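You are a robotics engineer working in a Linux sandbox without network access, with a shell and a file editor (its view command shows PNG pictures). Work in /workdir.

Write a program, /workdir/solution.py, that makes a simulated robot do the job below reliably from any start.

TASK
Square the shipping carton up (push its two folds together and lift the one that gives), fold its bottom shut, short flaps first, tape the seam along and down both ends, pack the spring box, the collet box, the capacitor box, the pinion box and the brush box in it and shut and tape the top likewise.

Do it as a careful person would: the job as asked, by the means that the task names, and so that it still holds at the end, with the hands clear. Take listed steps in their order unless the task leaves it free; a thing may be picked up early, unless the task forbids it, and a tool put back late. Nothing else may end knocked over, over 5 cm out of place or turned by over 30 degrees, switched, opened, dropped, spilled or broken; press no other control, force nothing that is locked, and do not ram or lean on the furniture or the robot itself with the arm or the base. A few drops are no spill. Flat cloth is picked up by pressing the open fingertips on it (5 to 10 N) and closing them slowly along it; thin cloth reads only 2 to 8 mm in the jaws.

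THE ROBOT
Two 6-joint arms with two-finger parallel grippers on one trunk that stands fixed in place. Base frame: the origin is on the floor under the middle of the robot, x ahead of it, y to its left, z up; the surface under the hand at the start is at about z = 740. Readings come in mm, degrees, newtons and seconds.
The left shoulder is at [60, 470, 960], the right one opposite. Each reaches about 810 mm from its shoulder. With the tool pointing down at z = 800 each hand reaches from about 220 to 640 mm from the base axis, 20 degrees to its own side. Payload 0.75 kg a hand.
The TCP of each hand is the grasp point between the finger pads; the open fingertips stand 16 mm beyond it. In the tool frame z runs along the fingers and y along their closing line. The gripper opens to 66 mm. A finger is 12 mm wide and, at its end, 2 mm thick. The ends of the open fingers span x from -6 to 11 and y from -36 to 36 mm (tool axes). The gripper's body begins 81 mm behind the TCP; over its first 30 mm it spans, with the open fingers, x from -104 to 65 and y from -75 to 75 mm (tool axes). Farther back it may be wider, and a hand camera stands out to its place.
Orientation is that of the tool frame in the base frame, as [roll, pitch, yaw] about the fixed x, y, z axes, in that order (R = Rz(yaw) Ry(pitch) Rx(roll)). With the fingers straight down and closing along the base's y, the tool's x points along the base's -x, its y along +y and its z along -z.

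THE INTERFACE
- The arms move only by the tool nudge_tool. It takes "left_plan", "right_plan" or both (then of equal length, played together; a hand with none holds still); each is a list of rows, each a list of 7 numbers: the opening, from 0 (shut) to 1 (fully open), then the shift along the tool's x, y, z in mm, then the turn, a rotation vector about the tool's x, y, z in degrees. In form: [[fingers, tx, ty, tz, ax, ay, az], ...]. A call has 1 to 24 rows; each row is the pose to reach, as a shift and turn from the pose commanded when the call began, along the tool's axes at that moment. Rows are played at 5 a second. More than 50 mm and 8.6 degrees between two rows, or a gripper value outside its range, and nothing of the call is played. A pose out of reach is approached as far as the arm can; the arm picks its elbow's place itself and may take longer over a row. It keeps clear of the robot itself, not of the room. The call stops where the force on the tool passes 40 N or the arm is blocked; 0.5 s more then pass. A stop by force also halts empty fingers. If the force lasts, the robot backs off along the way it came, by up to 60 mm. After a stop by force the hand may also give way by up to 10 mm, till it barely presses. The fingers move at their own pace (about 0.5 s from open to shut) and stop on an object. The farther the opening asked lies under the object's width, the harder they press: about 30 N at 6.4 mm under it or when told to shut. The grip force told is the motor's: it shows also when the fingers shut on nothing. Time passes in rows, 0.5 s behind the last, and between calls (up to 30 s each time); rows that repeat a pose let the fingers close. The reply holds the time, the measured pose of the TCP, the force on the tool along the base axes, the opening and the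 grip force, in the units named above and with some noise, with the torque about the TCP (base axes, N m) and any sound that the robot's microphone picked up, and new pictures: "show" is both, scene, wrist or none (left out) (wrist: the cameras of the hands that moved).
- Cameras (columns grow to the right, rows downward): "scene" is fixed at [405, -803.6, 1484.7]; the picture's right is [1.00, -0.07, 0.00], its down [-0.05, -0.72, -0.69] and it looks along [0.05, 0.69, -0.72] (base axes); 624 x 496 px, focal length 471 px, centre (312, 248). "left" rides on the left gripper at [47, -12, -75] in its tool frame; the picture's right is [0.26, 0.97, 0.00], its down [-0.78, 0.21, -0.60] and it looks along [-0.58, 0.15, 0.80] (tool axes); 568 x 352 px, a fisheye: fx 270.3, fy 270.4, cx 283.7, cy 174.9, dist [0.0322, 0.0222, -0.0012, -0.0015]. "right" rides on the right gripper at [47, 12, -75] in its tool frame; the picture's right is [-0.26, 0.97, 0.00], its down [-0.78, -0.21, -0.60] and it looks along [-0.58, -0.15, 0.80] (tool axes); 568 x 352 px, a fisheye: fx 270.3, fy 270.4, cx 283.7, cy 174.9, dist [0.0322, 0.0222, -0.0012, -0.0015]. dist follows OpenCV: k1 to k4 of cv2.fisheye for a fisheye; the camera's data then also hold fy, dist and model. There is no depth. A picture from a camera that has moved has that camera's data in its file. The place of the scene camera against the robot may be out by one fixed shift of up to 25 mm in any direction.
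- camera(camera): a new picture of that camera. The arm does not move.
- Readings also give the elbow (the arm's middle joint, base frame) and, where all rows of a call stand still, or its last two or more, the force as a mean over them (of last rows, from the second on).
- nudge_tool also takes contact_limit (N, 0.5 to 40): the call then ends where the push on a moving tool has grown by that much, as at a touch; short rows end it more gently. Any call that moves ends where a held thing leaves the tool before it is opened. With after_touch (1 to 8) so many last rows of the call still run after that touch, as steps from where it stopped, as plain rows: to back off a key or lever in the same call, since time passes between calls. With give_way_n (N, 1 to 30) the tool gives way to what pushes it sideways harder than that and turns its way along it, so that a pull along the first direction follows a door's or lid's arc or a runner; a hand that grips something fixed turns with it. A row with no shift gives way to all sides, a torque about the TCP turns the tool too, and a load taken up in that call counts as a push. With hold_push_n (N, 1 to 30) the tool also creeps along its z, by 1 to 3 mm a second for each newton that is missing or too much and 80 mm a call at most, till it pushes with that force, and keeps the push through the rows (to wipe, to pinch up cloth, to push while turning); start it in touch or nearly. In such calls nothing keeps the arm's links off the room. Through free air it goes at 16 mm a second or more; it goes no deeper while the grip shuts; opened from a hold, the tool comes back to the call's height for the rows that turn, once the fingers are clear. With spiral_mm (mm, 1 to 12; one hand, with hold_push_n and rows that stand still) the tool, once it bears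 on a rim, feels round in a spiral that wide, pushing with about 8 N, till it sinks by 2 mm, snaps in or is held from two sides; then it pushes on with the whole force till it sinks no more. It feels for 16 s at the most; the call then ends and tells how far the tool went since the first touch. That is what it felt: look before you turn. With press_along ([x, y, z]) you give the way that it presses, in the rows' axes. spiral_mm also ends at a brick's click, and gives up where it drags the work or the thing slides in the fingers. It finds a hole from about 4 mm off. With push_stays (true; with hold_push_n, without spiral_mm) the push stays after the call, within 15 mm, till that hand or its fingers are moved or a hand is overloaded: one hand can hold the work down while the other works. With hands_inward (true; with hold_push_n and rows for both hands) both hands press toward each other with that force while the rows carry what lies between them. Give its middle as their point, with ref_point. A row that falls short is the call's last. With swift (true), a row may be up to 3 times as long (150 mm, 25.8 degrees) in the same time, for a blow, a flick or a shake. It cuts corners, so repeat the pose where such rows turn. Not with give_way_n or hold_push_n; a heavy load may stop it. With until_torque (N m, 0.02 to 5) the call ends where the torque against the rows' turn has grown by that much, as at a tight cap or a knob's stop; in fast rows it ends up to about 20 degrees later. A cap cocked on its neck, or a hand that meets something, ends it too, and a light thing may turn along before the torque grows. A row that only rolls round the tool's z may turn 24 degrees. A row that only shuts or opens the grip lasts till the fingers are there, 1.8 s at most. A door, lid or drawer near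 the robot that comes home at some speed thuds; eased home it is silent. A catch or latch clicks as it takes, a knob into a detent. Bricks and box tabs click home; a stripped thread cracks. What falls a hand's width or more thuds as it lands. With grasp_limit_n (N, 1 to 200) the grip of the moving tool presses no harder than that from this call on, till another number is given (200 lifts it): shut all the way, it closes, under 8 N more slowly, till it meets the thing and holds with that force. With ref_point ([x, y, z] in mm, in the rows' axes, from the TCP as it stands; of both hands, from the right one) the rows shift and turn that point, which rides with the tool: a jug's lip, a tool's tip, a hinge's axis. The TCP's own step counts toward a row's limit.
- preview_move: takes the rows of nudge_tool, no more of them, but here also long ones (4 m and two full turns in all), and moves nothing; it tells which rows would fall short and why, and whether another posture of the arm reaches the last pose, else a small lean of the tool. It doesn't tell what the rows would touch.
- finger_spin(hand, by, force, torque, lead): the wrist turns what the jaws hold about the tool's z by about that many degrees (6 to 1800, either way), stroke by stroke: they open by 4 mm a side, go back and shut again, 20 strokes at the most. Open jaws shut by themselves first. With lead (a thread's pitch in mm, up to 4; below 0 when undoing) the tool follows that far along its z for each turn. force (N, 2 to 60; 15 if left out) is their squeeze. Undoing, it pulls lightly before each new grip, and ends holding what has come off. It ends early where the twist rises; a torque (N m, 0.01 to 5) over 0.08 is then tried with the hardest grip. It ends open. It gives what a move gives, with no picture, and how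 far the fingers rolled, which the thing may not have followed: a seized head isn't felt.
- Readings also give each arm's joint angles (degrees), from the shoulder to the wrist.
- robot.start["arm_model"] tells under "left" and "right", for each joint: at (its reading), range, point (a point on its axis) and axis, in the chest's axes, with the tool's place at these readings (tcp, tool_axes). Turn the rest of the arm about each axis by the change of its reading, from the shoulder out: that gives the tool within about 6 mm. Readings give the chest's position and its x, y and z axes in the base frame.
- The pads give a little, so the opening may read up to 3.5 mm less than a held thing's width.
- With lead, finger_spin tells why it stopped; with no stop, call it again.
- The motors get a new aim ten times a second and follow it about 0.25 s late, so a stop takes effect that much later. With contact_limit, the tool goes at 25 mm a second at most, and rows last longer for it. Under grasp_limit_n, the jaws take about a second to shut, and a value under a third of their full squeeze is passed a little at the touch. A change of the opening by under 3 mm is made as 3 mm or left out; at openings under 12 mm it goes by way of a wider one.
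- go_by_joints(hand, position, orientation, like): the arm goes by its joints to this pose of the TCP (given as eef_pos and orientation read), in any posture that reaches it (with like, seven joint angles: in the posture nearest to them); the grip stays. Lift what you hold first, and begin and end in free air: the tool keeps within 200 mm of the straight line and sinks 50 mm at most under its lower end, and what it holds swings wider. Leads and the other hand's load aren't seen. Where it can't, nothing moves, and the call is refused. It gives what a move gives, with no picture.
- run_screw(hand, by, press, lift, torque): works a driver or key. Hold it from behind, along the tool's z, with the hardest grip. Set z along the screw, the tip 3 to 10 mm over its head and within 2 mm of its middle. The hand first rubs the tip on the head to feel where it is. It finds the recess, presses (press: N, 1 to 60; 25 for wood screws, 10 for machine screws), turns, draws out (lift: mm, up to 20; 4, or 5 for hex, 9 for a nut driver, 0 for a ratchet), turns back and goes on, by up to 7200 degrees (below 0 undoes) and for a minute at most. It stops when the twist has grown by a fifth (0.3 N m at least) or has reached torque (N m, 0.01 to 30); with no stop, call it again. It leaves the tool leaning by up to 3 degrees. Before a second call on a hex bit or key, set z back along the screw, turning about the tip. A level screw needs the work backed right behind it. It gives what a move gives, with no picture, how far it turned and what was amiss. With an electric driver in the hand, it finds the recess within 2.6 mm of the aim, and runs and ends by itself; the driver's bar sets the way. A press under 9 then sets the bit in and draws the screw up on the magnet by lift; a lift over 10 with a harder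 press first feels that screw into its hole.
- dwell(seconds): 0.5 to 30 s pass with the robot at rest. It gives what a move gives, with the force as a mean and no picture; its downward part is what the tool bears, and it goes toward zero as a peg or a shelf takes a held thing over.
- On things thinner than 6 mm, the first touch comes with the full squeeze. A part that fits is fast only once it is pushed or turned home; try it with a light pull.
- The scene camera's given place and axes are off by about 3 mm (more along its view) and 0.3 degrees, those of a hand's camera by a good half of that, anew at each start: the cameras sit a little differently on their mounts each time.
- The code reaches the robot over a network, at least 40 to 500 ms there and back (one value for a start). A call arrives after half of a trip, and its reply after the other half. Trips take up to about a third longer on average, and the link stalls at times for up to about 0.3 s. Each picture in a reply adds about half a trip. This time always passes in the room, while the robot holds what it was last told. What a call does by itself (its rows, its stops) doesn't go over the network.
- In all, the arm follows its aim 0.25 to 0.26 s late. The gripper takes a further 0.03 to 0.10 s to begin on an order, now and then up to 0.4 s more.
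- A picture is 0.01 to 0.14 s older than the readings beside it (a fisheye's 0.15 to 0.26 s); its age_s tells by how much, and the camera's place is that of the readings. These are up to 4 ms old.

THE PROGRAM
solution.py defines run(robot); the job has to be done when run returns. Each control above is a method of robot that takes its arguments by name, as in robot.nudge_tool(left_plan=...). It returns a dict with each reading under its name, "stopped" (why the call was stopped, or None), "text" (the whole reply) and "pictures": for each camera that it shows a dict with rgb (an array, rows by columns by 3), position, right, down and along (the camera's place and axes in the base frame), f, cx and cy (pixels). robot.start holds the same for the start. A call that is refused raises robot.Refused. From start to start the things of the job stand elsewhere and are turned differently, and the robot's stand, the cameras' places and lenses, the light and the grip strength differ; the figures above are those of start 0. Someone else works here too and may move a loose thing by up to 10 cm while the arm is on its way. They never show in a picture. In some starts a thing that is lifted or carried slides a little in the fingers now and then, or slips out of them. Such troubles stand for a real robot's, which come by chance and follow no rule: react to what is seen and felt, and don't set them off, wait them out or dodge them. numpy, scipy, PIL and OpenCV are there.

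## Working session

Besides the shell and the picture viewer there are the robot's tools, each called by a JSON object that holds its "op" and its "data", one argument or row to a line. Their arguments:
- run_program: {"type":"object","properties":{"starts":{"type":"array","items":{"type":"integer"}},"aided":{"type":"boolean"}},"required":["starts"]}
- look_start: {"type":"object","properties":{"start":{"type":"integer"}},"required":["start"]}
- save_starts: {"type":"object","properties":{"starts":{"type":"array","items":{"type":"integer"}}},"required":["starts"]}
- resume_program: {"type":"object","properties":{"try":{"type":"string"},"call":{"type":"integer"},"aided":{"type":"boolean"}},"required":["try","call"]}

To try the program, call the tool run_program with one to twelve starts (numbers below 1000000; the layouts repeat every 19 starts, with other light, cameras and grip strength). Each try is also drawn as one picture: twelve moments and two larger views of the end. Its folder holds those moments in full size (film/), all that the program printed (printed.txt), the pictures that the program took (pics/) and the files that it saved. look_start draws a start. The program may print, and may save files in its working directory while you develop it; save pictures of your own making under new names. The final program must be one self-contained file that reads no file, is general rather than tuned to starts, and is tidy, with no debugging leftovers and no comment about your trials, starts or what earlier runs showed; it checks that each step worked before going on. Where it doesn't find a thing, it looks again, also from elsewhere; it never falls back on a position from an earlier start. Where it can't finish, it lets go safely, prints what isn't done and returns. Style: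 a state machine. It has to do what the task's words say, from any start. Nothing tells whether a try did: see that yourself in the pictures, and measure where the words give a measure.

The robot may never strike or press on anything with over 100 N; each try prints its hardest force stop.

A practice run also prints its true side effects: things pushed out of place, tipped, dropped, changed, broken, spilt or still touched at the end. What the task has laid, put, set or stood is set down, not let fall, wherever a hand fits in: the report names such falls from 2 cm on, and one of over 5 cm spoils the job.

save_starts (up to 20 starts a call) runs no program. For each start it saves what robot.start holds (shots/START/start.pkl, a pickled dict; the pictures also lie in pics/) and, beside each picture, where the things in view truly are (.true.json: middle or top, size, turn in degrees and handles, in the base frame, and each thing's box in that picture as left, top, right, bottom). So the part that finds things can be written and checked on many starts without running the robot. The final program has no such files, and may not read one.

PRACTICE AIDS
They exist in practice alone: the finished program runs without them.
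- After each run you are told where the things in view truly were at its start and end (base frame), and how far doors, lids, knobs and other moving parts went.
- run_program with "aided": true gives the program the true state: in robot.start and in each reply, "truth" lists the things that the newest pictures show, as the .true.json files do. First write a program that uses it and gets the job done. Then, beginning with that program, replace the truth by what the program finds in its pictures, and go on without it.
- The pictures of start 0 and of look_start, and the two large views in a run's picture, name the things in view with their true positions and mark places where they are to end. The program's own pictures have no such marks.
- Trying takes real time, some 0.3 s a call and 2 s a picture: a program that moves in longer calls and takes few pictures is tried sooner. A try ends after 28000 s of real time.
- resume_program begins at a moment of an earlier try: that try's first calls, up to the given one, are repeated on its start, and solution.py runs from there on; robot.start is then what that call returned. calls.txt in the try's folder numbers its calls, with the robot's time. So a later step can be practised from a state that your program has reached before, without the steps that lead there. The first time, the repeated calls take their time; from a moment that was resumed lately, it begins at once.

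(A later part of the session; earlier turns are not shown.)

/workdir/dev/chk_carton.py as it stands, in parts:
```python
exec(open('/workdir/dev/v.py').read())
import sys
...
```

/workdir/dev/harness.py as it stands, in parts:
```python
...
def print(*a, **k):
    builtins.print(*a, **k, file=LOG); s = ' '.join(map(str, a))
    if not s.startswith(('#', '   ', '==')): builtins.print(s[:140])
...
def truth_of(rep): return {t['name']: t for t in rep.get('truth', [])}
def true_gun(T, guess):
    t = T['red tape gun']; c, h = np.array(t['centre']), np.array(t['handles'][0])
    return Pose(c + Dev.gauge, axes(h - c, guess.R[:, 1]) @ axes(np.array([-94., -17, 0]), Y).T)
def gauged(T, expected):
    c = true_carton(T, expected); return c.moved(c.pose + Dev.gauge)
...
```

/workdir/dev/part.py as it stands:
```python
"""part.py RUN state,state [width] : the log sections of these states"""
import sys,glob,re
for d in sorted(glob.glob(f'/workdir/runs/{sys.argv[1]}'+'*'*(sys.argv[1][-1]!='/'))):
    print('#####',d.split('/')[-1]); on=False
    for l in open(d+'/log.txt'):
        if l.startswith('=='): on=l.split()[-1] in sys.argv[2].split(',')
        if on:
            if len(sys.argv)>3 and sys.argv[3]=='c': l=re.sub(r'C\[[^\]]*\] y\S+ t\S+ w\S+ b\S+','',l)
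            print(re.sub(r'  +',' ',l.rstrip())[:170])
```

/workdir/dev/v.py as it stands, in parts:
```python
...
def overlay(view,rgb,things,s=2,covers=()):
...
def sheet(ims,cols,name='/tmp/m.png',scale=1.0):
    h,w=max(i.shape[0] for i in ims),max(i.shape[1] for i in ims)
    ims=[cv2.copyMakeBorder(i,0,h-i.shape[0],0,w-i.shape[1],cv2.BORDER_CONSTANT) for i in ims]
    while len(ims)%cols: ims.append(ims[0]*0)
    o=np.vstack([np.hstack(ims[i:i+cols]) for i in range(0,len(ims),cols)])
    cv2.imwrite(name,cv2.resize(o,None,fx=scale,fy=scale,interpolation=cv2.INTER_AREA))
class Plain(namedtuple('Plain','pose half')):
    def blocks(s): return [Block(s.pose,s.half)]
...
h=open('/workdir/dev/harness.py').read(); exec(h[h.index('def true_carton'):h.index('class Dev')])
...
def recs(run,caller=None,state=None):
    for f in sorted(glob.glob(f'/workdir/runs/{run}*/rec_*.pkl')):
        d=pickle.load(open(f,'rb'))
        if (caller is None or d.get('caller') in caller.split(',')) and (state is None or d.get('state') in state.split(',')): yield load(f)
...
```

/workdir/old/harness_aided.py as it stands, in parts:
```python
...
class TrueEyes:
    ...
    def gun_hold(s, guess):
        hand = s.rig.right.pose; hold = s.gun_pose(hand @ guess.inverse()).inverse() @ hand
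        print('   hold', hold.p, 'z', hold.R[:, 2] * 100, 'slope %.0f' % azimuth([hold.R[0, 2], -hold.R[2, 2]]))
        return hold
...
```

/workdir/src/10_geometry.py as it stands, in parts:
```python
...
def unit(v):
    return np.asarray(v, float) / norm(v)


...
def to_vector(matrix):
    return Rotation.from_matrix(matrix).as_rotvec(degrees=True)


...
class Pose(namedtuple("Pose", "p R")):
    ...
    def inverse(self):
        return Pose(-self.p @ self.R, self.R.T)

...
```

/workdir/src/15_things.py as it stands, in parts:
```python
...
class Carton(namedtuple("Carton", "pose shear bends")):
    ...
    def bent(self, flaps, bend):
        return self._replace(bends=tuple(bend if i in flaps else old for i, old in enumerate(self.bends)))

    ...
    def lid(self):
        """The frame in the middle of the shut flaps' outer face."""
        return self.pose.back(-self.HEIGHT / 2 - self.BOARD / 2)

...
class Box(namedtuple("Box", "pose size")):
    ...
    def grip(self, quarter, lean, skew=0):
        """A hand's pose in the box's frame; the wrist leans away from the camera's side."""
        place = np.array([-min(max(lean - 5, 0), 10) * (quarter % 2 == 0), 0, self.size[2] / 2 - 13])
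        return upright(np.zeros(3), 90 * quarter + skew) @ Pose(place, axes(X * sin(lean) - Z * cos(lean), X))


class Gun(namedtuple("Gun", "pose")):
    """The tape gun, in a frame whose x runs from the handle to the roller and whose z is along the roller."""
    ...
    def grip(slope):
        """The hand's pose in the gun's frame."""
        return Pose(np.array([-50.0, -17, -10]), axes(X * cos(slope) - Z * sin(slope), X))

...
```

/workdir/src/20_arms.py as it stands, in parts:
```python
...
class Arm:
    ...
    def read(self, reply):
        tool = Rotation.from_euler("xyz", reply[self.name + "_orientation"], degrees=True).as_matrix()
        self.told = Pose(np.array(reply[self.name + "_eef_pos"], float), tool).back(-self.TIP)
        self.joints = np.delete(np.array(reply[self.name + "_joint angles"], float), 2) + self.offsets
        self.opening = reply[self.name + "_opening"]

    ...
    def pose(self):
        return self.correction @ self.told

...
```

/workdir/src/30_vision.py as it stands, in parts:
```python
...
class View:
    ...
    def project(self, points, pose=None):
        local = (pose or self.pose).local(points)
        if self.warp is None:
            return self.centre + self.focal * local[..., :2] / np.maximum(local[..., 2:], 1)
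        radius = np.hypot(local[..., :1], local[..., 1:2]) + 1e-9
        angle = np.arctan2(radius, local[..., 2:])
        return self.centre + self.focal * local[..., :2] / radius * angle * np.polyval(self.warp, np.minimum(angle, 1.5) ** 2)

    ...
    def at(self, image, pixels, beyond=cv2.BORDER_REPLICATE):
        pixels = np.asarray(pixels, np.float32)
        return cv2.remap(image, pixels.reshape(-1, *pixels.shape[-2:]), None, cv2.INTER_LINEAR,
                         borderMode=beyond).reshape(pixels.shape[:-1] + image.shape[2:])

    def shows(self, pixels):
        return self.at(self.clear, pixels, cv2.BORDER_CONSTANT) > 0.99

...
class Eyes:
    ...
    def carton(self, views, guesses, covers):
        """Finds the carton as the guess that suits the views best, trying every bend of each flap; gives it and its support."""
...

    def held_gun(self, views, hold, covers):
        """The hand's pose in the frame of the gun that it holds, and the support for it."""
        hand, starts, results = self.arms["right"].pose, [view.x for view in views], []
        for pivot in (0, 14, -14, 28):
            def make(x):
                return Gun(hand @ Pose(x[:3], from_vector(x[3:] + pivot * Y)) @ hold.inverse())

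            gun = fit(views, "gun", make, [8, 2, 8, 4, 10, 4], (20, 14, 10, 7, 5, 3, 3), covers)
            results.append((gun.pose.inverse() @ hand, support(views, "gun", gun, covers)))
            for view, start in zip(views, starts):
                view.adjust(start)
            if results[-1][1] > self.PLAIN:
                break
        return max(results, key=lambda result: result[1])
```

```bash
cd /workdir; python dev/part.py 096_start9 take_gun,tape,put_gun,check_tape c; python dev/part.py 096_start8 take_gun,tape,put_gun c | head -60
```

```text
##### 096_start9
== #261 t=672 r=486 take_gun
 refine gun 0.90 d[-1 -2 0] y-0
#268 gripped l[-2 1 1]o66 r[ 1 -1 1]o22
== #269 t=695 r=498 tape
 held_gun 0.78 hold[-53. -19. -8.] s29 roller error [ 5.6 10. -2.4]
 locate 0.96 d[ 3 -2 0] y0 w-3 b1/2/-2/-0
#284 held l[-10 -2 4]o66 r[ 0 1 -2]o22 roller[159 21 74] lean9 hold[-49 -17 -5] s30
#289 pressed l[-10 -2 4]o66 r[ 1 -3 0]o23 roller[127 0 -43] lean10 hold[-50 -18 -5] s31 rip
#290 rolled l[-10 -2 4]o66 r[ 0 -4 2]o23 roller[125 -1 -13] lean10 hold[-50 -17 -5] s30 rip
#291 overrun l[-10 -3 4]o66 r[-20 30 2]o22 roller[62 11 11] lean2 hold[-51 -17 -5] s30 rip
#297 pressed l[-10 -3 4]o66 r[-1 0 0]o22 roller[97 1 11] lean10 hold[-51 -17 -5] s30 rip
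#298 rolled l[-10 -3 4]o66 r[-1 -1 0]o22 roller[63 -1 11] lean9 hold[-51 -17 -5] s30 rip
#299 rolled l[-10 -3 4]o66 r[-2 0 0]o22 roller[28 -1 11] lean9 hold[-50 -16 -4] s31 rip
#300 rolled l[-10 -3 4]o66 r[-1 0 0]o22 roller[-4 -1 11] lean9 hold[-50 -17 -4] s30 rip
#301 overrun l[-10 -3 4]o66 r[-2 0 0]o22 roller[-3 0 11] lean10 hold[-51 -16 -5] s30
#303 aside l[0 1 5]o0 r[-1 0 2]o22 roller[-2 -1 33] lean10 hold[-50 -16 -4] s30
#307 pressed l[0 1 4]o0 r[ 0 -2 0]o22 roller[13 -3 11] lean9 hold[-51 -17 -4] s30 rip
#308 rolled l[0 1 4]o0 r[-1 -1 0]o22 roller[-29 -2 11] lean9 hold[-50 -16 -4] s30 rip
#309 rolled l[0 1 4]o0 r[-4 -2 0]o22 roller[-69 -7 11] lean9 hold[-50 -16 -4] s31 rip
#310 rolled l[0 1 5]o0 r[-3 0 0]o22 roller[-107 -4 11] lean9 hold[-50 -15 -4] s30 rip
#311 overrun l[0 1 5]o0 r[ -5 1 -10]o22 roller[-129 -12 1] lean9 hold[-50 -16 -4] s31
#320 pressed l[1 2 5]o0 r[ 1 -2 4]o23 roller[-126 7 -25] lean47 hold[-52 -15 -5] s29 rip
#321 rolled l[1 2 5]o0 r[-2 -1 4]o23 roller[-123 9 -49] lean48 hold[-52 -16 -5] s29 rip
#322 overrun l[1 2 5]o0 r[-1 -2 4]o23 roller[-124 8 -58] lean47 hold[-52 -15 -5] s30
#330 corner l[1 2 5]o0 r[-1 1 -1]o23 roller[-124 13 -5] lean47 hold[-52 -16 -4] s29 rip rip
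#331 cut l[1 2 5]o0 r[ 1 1 -4]o22 roller[-207 23 48] lean23 hold[-52 -15 -3] s29 snap
== #334 t=837 r=614 put_gun
#340 down r[ 4 -4 6]o22 roller[ 361 -76 -149] lean85 hold[-54 -17 -7] s69
 locate gun 0.92 d[-1 -2 0] y-0
 carton 0.95 d[ 4 -1 0] y1 w-1 b0/-0/0/-0
== #351 t=880 r=643 check_tape
 tape_is_whole True
== #826 t=1987 r=1364 take_gun
 refine gun 0.91 d[-1 -2 0] y-1
#833 gripped l[-2 2 1]o66 r[1 0 0]o22
== #834 t=2011 r=1378 tape
 held_gun 0.80 hold[-51. -18. -9.] s29 roller error [ 4.3 9.9 -3.3]
 locate 0.96 d[ 0 -1 0] y0 w-1 b-1/2/-4/-0
#845 held l[-9 0 4]o65 r[-1 1 2]o22 roller[156 16 78] lean8 hold[-49 -17 -7] s31
#850 pressed l[-9 -1 4]o65 r[ 0 -1 -2]o23 roller[127 -2 -47] lean11 hold[-50 -18 -7] s31 rip
#851 rolled l[-9 -1 4]o65 r[ 0 -3 -3]o23 roller[126 -4 -20] lean10 hold[-50 -18 -7] s31 rip
#852 overrun l[-9 -1 4]o65 r[-21 27 4]o22 roller[62 9 13] lean2 hold[-50 -17 -6] s30 rip
#858 pressed l[-9 -1 4]o65 r[-2 -1 -2]o22 roller[93 -4 11] lean9 hold[-50 -17 -6] s31 rip
#859 rolled l[-9 -1 4]o65 r[-3 -1 0]o22 roller[60 -1 11] lean9 hold[-50 -17 -6] s30 rip
#860 rolled l[-9 -1 4]o65 r[-2 -1 0]o22 roller[25 1 11] lean9 hold[-50 -16 -6] s30 rip
#861 rolled l[-9 -1 4]o65 r[-2 -1 0]o22 roller[-8 -1 11] lean9 hold[-50 -16 -6] s31 rip
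#862 overrun l[-9 -1 4]o65 r[-2 -1 0]o22 roller[-8 -1 11] lean9 hold[-50 -16 -6] s31
#864 aside l[-1 3 3]o0 r[-2 0 4]o22 roller[-7 0 35] lean9 hold[-50 -16 -6] s30
#868 pressed l[-1 3 3]o0 r[ 0 1 -2]o22 roller[ 7 0 11] lean9 hold[-50 -16 -6] s31 rip
#869 rolled l[-1 3 3]o0 r[-1 1 0]o22 roller[-33 1 11] lean9 hold[-50 -17 -6] s31 rip
#870 rolled l[-1 3 3]o0 r[-2 0 0]o22 roller[-71 -2 11] lean9 hold[-50 -16 -5] s31 rip
#871 rolled l[0 2 4]o0 r[-5 5 -6]o22 roller[-117 -3 5] lean9 hold[-50 -16 -6] s30 rip
#872 overrun l[0 2 4]o0 r[ -5 1 -10]o22 roller[-137 -6 2] lean8 hold[-50 -15 -6] s30
#880 pressed l[0 2 4]o0 r[-3 0 0]o22 roller[-125 2 -27] lean48 hold[-53 -15 -6] s29 rip
#881 rolled l[0 2 3]o0 r[-3 -1 -1]o22 roller[-125 2 -54] lean47 hold[-52 -15 -7] s29 rip, snap, rip
#882 overrun l[0 2 3]o0 r[-3 -1 -1]o22 roller[-125 2 -62] lean47 hold[-52 -16 -7] s29 rip
#888 corner l[1 2 3]o0 r[0 1 2]o23 roller[-126 4 -4] lean46 hold[-52 -16 -7] s30 snap, rip rip
#889 cut l[1 2 3]o0 r[ 1 2 -2]o22 roller[-209 10 49] lean22 hold[-52 -15 -5] s29 snap
== #892 t=2134 r=1493 put_gun
#898 down r[ 5 -4 6]o22 roller[380 -61 -77] lean82 hold[-54 -17 -9] s68
 locate gun 0.92 d[-1 -2 0] y-0
 carton 0.93 d[ 4 -1 0] y0 w-1 b0/-0/0/0
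== #909 t=2178 r=1525 check_tape
 tape_is_whole True
The carton is packed, shut and taped.
end r=1539 cpu=77
##### 096_start8
== #215 t=609 r=452 take_gun
 refine gun 0.59 d[-1 0 0] y1
take_gun: the tape gun is not where it was
== #231 t=654 r=482 take_gun
 refine gun 0.59 d[-1 0 0] y1
#239 gripped l[-1 -1 1]o66 r[1 1 1]o22
== #240 t=680 r=496 tape
 held_gun 0.75 hold[-47. -18. -11.] s32 roller error [ 0.6 -8. -0.6]
 locate 0.88 d[0 0 0] y-0 w2 b1/1/-3/0
#255 held l[-10 -4 4]o66 r[0 3 0]o22 roller[152 17 80] lean9 hold[-44 -16 -10] s33
#261 pressed l[-10 -4 5]o66 r[ 1 -2 0]o23 roller[126 6 -44] lean16 hold[-46 -17 -9] s32 rip
#262 rolled l[-10 -4 5]o66 r[ 0 -3 2]o23 roller[125 4 -14] lean16 hold[-46 -17 -10] s32 rip
#263 overrun l[-10 -4 5]o66 r[-23 30 5]o22 roller[58 18 11] lean7 hold[-46 -16 -9] s32 rip
#268 pressed l[-10 -4 5]o66 r[-2 -1 -2]o22 roller[110 3 11] lean15 hold[-46 -16 -10] s32 rip
#269 rolled l[-10 -4 4]o66 r[-2 -1 0]o22 roller[76 5 11] lean15 hold[-46 -17 -10] s32 rip
#270 rolled l[-10 -4 4]o66 r[-2 0 0]o22 roller[43 5 11] lean15 hold[-46 -17 -9] s32 rip
#271 rolled l[-10 -4 4]o66 r[-2 -1 0]o22 roller[11 5 11] lean15 hold[-46 -17 -10] s32 rip
#272 overrun l[-10 -4 4]o66 r[-2 -1 0]o22 roller[12 6 11] lean15 hold[-46 -17 -10] s32
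#274 aside l[1 2 6]o0 r[-2 1 4]o22 roller[10 5 34] lean15 hold[-46 -17 -10] s31
#280 pressed l[1 1 6]o0 r[ 1 -2 -2]o22 roller[30 3 11] lean15 hold[-46 -17 -10] s32 rip
#281 rolled l[1 1 6]o0 r[ 0 -1 0]o22 roller[-10 3 11] lean15 hold[-46 -17 -10] s32 rip
#282 rolled l[2 1 6]o0 r[ 1 -1 0]o22 roller[-47 7 11] lean15 hold[-46 -17 -10] s32 rip
#283 rolled l[2 1 6]o0 r[ 2 -1 0]o22 roller[-86 6 11] lean15 hold[-46 -17 -10] s32 rip
#284 overrun l[1 1 6]o0 r[ 2 -1 0]o22 roller[-103 6 11] lean16 hold[-46 -17 -10] s32 rip
#293 pressed l[2 1 6]o0 r[ 23 -17 6]o22 roller[-3 1 11] lean60 hold[-46 -19 -9] s32 rip rip
#294 rolled l[2 1 6]o0 r[ 22 -18 17]o22 roller[45 4 11] lean66 hold[-46 -20 -9] s32 snap, rip, rip
#295 overrun l[2 1 6]o0 r[ 22 -18 16]o23 roller[52 5 12] lean69 hold[-46 -20 -8] s32
#306 corner l[2 1 6]o0 r[ 15 -17 -10]o22 roller[167 -9 19] lean61 hold[-48 -19 -8] s31 rip rip rip rip snap, rip snap
#307 cut l[2 1 6]o0 r[ 0 5 -14]o22 roller[59 5 50] lean33 hold[-47 -18 -9] s31
== #310 t=848 r=634 put_gun
#316 down r[ 5 -2 7]o22 roller[ 482 -126 -149] lean85 hold[-52 -16 -8] s68
 locate gun 0.62 d[-1 -1 0] y0
 carton 0.92 d[3 2 0] y-0 w1 b-7/-16/-1/-14
== #327 t=894 r=666 take_gun
 refine gun 0.59 d[ 0 -1 0] y0
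#335 gripped l[ 0 -2 3]o66 r[2 1 1]o22
== #336 t=921 r=679 tape
 held_gun 0.74 hold[-46. -18. -10.] s33 roller error [ 1.4 -10.2 -4.3]
 locate 0.81 d[ 1 -1 0] y-0 w2 b-8/-6/-1/-23
#347 held l[-7 -1 5]o66 r[0 3 3]o22 roller[150 19 86] lean9 hold[-42 -16 -10] s34
#354 pressed l[-8 -1 4]o66 r[ 2 -3 -1]o23 roller[126 7 -44] lean16 hold[-44 -17 -9] s34 rip
#355 rolled l[-8 -1 4]o66 r[ 0 -3 5]o23 roller[126 8 -10] lean17 hold[-44 -17 -10] s34 rip
#356 overrun l[-8 -1 4]o66 r[-22 30 4]o22 roller[58 20 11] lean8 hold[-45 -16 -10] s33 rip
#363 pressed l[-8 -1 4]o66 r[ 1 -6 -2]o22 roller[121 4 4] lean17 hold[-45 -17 -9] s33
#364 rolled l[-8 -1 4]o66 r[ 12 -19 -8]o23 roller[124 0 -1] lean23 hold[-46 -18 -9] s33 rip
#365 rolled l[-8 -1 4]o66 r[-3 1 5]o23 roller[63 12 11] lean21 hold[-46 -17 -9] s34 rip, rip
#366 rolled l[-8 -1 4]o66 r[-1 -3 5]o22 roller[34 10 11] lean21 hold[-46 -17 -9] s33 rip
#367 overrun l[-8 -1 4]o66 r[-1 -3 5]o22 roller[34 11 11] lean21 hold[-46 -17 -9] s33
#369 aside l[-2 3 6]o0 r[-3 2 3]o22 roller[12 10 25] lean16 hold[-46 -17 -9] s32
#375 pressed l[-2 3 6]o0 r[ 1 -2 -1]o22 roller[31 9 11] lean16 hold[-46 -17 -9] s32
#376 rolled l[-1 3 6]o0 r[-1 -2 0]o22 roller[-8 8 11] lean16 hold[-46 -17 -9] s32 rip
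#377 rolled l[-2 3 6]o0 r[ 0 -1 0]o22 roller[-49 11 11] lean16 hold[-46 -17 -9] s32 rip
#378 rolled l[-2 3 6]o0 r[ 1 -1 0]o22 roller[-86 11 11] lean16 hold[-46 -18 -9] s32 rip
#379 overrun l[-2 3 6]o0 r[ 1 -1 0]o22 roller[-107 13 11] lean15 hold[-46 -18 -9] s31 rip
#386 pressed l[-1 2 6]o0 r[-3 0 11]o22 roller[-118 15 5] lean56 hold[-46 -19 -8] s32
#387 rolled l[0 2 6]o0 r[-4 4 24]o22 roller[-118 15 5] lean61 hold[-45 -20 -8] s34
#394 pressed l[1 2 6]o0 r[ 26 -24 4]o22 roller[54 -9 14] lean61 hold[-46 -19 -8] s34 snap
#395 rolled l[1 2 6]o0 r[ 25 -23 18]o22 roller[103 -6 12] lean65 hold[-46 -19 -8] s34 rip
#396 overrun l[1 2 6]o0 r[ 32 -32 12]o22 roller[119 -12 6] lean68 hold[-45 -20 -8] s33
```

```bash
cd /workdir; cat > /tmp/a.py <<'E'
exec(open('/workdir/dev/v.py').read())
exec(h[h.index('def true_gun'):h.index('def gauged')])
class Dev: pass
ims=[]
for run in ('096_start9','096_start8','096_start10','096_start6'):
    for r in list(recs(run,'tape'))[:1]:
        Dev.gauge=r.gauge
        hand=r.arms[1].pose
        hold,share=r.E.held_gun(r.views,r.gun_hold,r.carton.blocks())
        g=hand@hold.inverse(); t=true_gun(r.truth,g)
        print(r.name,round(share,2),g.R.T@(g.at(Gun.ROLLER)-t.at(Gun.ROLLER)),g.R.T@(g.p-t.p),to_vector(t.R.T@g.R), 'nominal',(hand@r.gun_hold.inverse()).R.T@((hand@r.gun_hold.inverse()).at(Gun.ROLLER)-t.at(Gun.ROLLER)))
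        for v in r.views:
            im=overlay(v,v.rgb,[('gun',Gun(g))],3)
            for q,c in((g,(255,0,0)),(t,(0,255,255))):
                for z in(-24,24):
                    p=v.project(q.at(Gun.ROLLER+[0,0,z])); cv2.circle(im,(p*3).astype(int),4,c,-1)
            c=(v.project(g.at([40,0,0]))*3).astype(int); x0=int(np.clip(c[0]-330,0,im.shape[1]-660)); y0=int(np.clip(c[1]-330,0,im.shape[0]-660))
            ims.append(im[y0:y0+660,x0:x0+660])
sheet(ims,4,scale=0.72)
E
python /tmp/a.py
```

```text
096_start9:277 0.78 [ 5.6 10.  -2.4] [2.9 3.3 1.4] [-0.   1.6  2.7] nominal [ 0.6 -1.9 17.3]
096_start8:248 0.75 [ 0.6 -8.  -0.6] [ 3.  -0.6  0.9] [ 0.   0.6 -3. ] nominal [ 4.7 -2.3  7.1]
096_start10:201 0.63 [ 5.7  7.2 -0.7] [ 2.8 -0.3 -3. ] [ 0.  -0.9  3.1] nominal [  8.4  -4.  -14.9]
096_start6:271 0.83 [ 4.  -1.9 -0.7] [ 3.6 -2.9  1.1] [-0.   0.7  0.4] nominal [  48.3   -1.3 -113.1]
```

View /tmp/m.png

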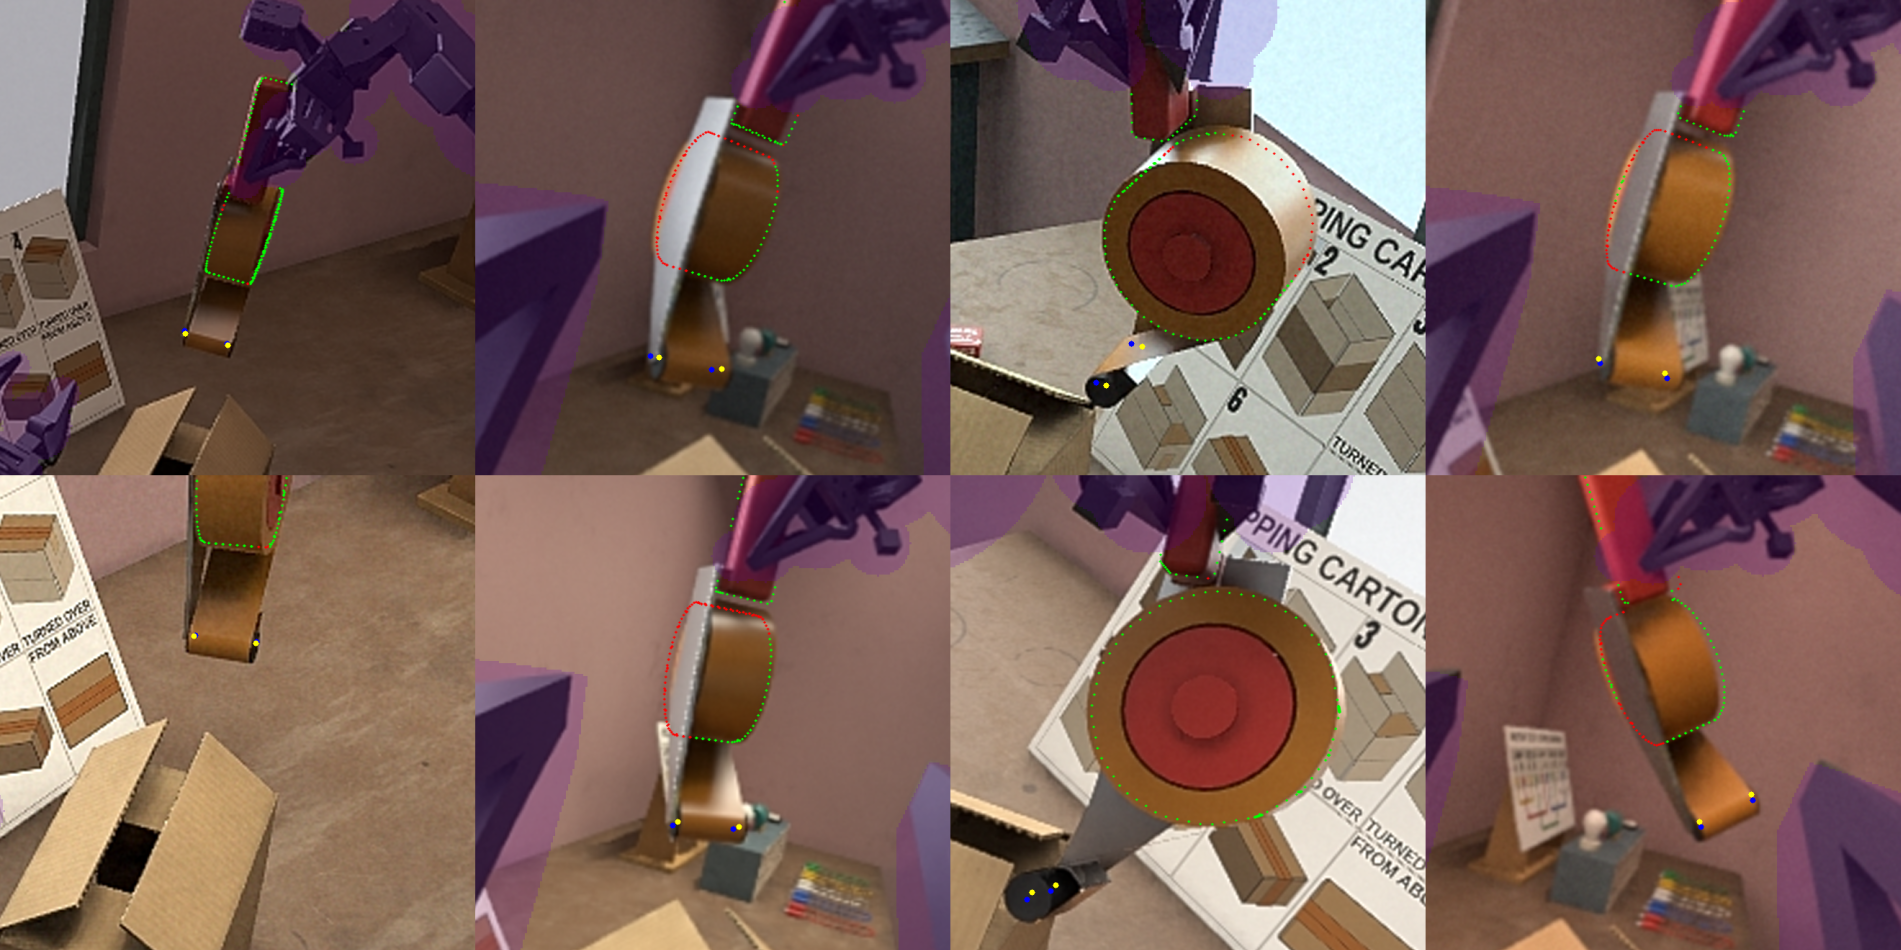

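```bash
cd /workdir; cat > /tmp/a.py <<'E'
src=open('/workdir/dev/v.py').read()
exec(src)
exec(h[h.index('def true_gun'):h.index('def gauged')])
class Dev: pass
import inspect,textwrap
t=open('/workdir/src/30_vision.py').read(); t=textwrap.dedent(t[t.index('    def held_gun'):])
fs=[]
for sp in ('[8, 2, 8, 4, 10, 4]','[8, 1, 8, 0.5, 10, 0.5]','[5, 0.5, 5, 0.2, 10, 0.2]'):
    exec(t.replace('[8, 2, 8, 4, 10, 4]',sp)); fs.append(held_gun)
for r in list(recs('08','tape'))+list(recs('09','tape')):
    if r.gun_hold is None or 'red tape gun' not in r.truth: continue
    Dev.gauge=r.gauge; hand=r.arms[1].pose; out=r.name
    g=hand@Gun.grip(34).inverse(); t=true_gun(r.truth,g); out+=f' nom {g.R.T@(g.at(Gun.ROLLER)-t.at(Gun.ROLLER))}'
    for f in fs:
        hold,share=f(r.E,r.views,r.gun_hold,r.carton.blocks())
        g=hand@hold.inverse(); t=true_gun(r.truth,g)
        out+=f' | {share:.2f} {g.R.T@(g.at(Gun.ROLLER)-t.at(Gun.ROLLER))}'
    print(out, r.last['right_grasp_force'])
E
python /tmp/a.py
```

```text
090_start12:303 nom [  9.1  -2.1 -38. ] | 0.69 [ 6.9 12.8 -1.9] | 0.68 [-0.2  0.2 -0.4] | 0.67 [-1.  -1.6 -0.5] 32.2
090_start5:478 nom [  4.8  -0.7 -17.8] | 0.69 [ 3.  -4.8  2.8] | 0.65 [ 3.8 -2.7  4.7] | 0.64 [ 3.3 -1.4  6. ] 33.2
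096_start10:201 nom [  8.1  -3.8 -10.1] | 0.63 [ 5.7  7.2 -0.7] | 0.68 [ 1.3 -1.3  1.3] | 0.68 [ 0.6 -3.3  1.5] 23.9
096_start6:271 nom [  45.9   -1.2 -110. ] | 0.83 [ 4.  -1.9 -0.7] | 0.77 [ 3.5 -2.6 -0.2] | 0.77 [ 3.5 -1.8 -0.1] 33.1
096_start6:367 nom [  47.3   -0.5 -106.8] | 0.81 [4.7 0.5 1.7] | 0.81 [ 3.6 -1.   1.2] | 0.82 [ 3.5 -0.9  1.1] 32.9
096_start6:895 nom [  46.    -0.5 -106.2] | 0.83 [ 1.6 -4.3  4.4] | 0.82 [ 2.2 -2.5  4.2] | 0.81 [ 2.4 -1.5  4. ] 33.2
096_start8:248 nom [ 4.7 -2.2  4.2] | 0.75 [ 0.6 -8.  -0.6] | 0.74 [ 1.8 -4.4  0.7] | 0.74 [ 2.1 -2.8  1.4] 29.1
096_start8:342 nom [ 6.3 -2.2 -3.5] | 0.74 [  1.4 -10.2  -4.3] | 0.73 [ 2.5 -4.6 -2.5] | 0.73 [ 2.8 -2.7 -0.6] 29.4
096_start8:443 nom [ 6.7 -0.4 -1.3] | 0.73 [ 1.3 -5.  -0. ] | 0.74 [ 2.4 -2.3  1.4] | 0.73 [ 2.5 -0.9  2.5] 28.7
096_start9:277 nom [ 0.6 -1.9 15.8] | 0.78 [ 5.6 10.  -2.4] | 0.78 [ 1.9  1.3 -2.9] | 0.78 [ 0.6 -1.3 -2.8] 33.6
096_start9:841 nom [ 1.  -1.3 13. ] | 0.80 [ 4.3  9.9 -3.3] | 0.80 [ 2.4  3.4 -2.4] | 0.81 [ 1.1 -0.3 -3.4] 32.8
```

```bash
cd /workdir; cat > /tmp/a.py <<'E'
exec(open('/workdir/dev/v.py').read())
np.set_printoptions(precision=0)
ims=[]
for r in recs('096','check_tape'):
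    c=r.carton.bent(range(4),90.0); lid=c.lid; end=114
    path=[(np.array([end,0,z]),X) for z in(-50,-30,-10)]+[(np.array([x,0,0]),Z) for x in range(100,-101,-20)]+[(np.array([-end,0,z]),-X) for z in(-10,-30,-50)]
    print(r.name, r.taped)
    for v in r.views:
        out=[];out2=[]
        for p,n in path:
            t=np.cross(n,Y)
            pts=lid.at(p+np.arange(-64,65,4)[:,None,None]*Y+np.array([-4,0,4])[:,None]*t)
            px=v.project(pts); facing=unit(v.pose.p-lid.at(p))@(lid.R@n)
            ok=v.shows(px).all(1)
            ch=v.at(v.chroma,px).mean(1)
            if facing<0.2 or ok.mean()<0.9: out.append('     .');out2.append('     .'); continue
            mid=ch[13:20].mean(0); side=np.median(np.vstack([ch[:7],ch[-7:]]),0)
            out.append('%6.0f'%(100*(mid-side)[0])); out2.append('%6.0f'%(100*(mid-side)[1]))
        print(v.name[0],'rg',''.join(out)); print(' ','gb',''.join(out2))
    ims+=[overlay(v,v.rgb,[('carton',c)],1) for v in r.views]
sheet(ims,6,scale=0.52)
E
python /tmp/a.py
```

```text
096_start10:277 0
s rg      .     .     .    19    19    19    19    19    18    17    17    17    16    16    18    20    19
  gb      .     .     .    55    54    51    48    48    45    43    39    37    34    32    45    47    46
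l rg      .     .     .    -6    16    18    17    17    17    16    16    16    16    15    18    20    20
  gb      .     .     .    46    45    46    45    45    44    44    43    44    43    42    39    41    41
r rg     17    21    21    20    20    20    20     .     .     .     .     .     .     .     .     .     .
  gb     36    48    49    58    58    58    58     .     .     .     .     .     .     .     .     .     .
096_start6:476 0
s rg      .     .     .     .     .     .     .     .     .     .     .     .     .     .     .     .     .
  gb      .     .     .     .     .     .     .     .     .     .     .     .     .     .     .     .     .
l rg      .     .     .    18    20    20    20    20    20    20    20    20    20    20    21    19    19
  gb      .     .     .    51    54    54    54    54    55    56    56    56    57    57    46    43    41
r rg      .     .     .     .     .     .     .     .     .     .     .     .     .     .     .     .     .
  gb      .     .     .     .     .     .     .     .     .     .     .     .     .     .     .     .     .
096_start6:953 1
s rg      .     .     .     .     .     .     .     .     .     .     .     .     .     .     .     .     .
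  gb      .     .     .     .     .     .     .     .     .     .     .     .     .     .     .     .     .
l rg      .     .     .    16    20    19    19    20    19    14    -0    -0    -0    -1    -0     0    20
  gb      .     .     .    48    58    59    58    59    59    38    -1    -1    -1    -0    -0    -0    43
r rg     19    19    14    14    15    16    16     .     .     .     .     .     .     .     .     .     .
  gb     38    40    25    29    34    37    40     .     .     .     .     .     .     .     .     .     .
096_start8:531 0
s rg      .     .     .    -7     .     .     .     .     .     .     .     .     .     .     .     .     .
  gb      .     .     .    -9     .     .     .     .     .     .     .     .     .     .     .     .     .
l rg      .     .     .    20    20    20    20    20    19    19    20    20    20    19    22    20     5
  gb      .     .     .    50    56    56    57    58    57    58    59    59    60    60    48    48     8
r rg      .     .     .     .     .     .     .     .     .     .     .     .     .     .     .     .     .
  gb      .     .     .     .     .     .     .     .     .     .     .     .     .     .     .     .     .
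096_start9:357 0
s rg      .     .     .     .     .     .     .     .     .     .     .    21    21    21    20    19    18
  gb      .     .     .     .     .     .     .     .     .     .     .    43    42    42    41    40    40
l rg      .     .     .    18    20    20    20    20    20    20    20    20    19    20    20    20    20
  gb      .     .     .    53    58    58    58    58    58    59    60    60    60    60    48    47    46
r rg      9    22    22    18    20    20     .     .     .     .     .     .     .     .     .     .     .
  gb     17    54    55    52    57    56     .     .     .     .     .     .     .     .     .     .     .
096_start9:914 1
s rg      .     .     .    21     .     .     .     .     .     .     .     .    20    20    21    19    18
  gb      .     .     .    46     .     .     .     .     .     .     .     .    40    40    44    42    41
l rg      .     .     .    15    20    20    20    20    20    20    20    20    19    20    20    19    19
  gb      .     .     .    44    58    58    58    59    59    60    60    60    60    59    47    45    44
r rg     21    21    22    14    17    17    18     .     .     .     .     .     .     .     .     .     .
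  gb     47    49    51    54    54    52    51     .     .     .     .     .     .     .     .     .     .
```

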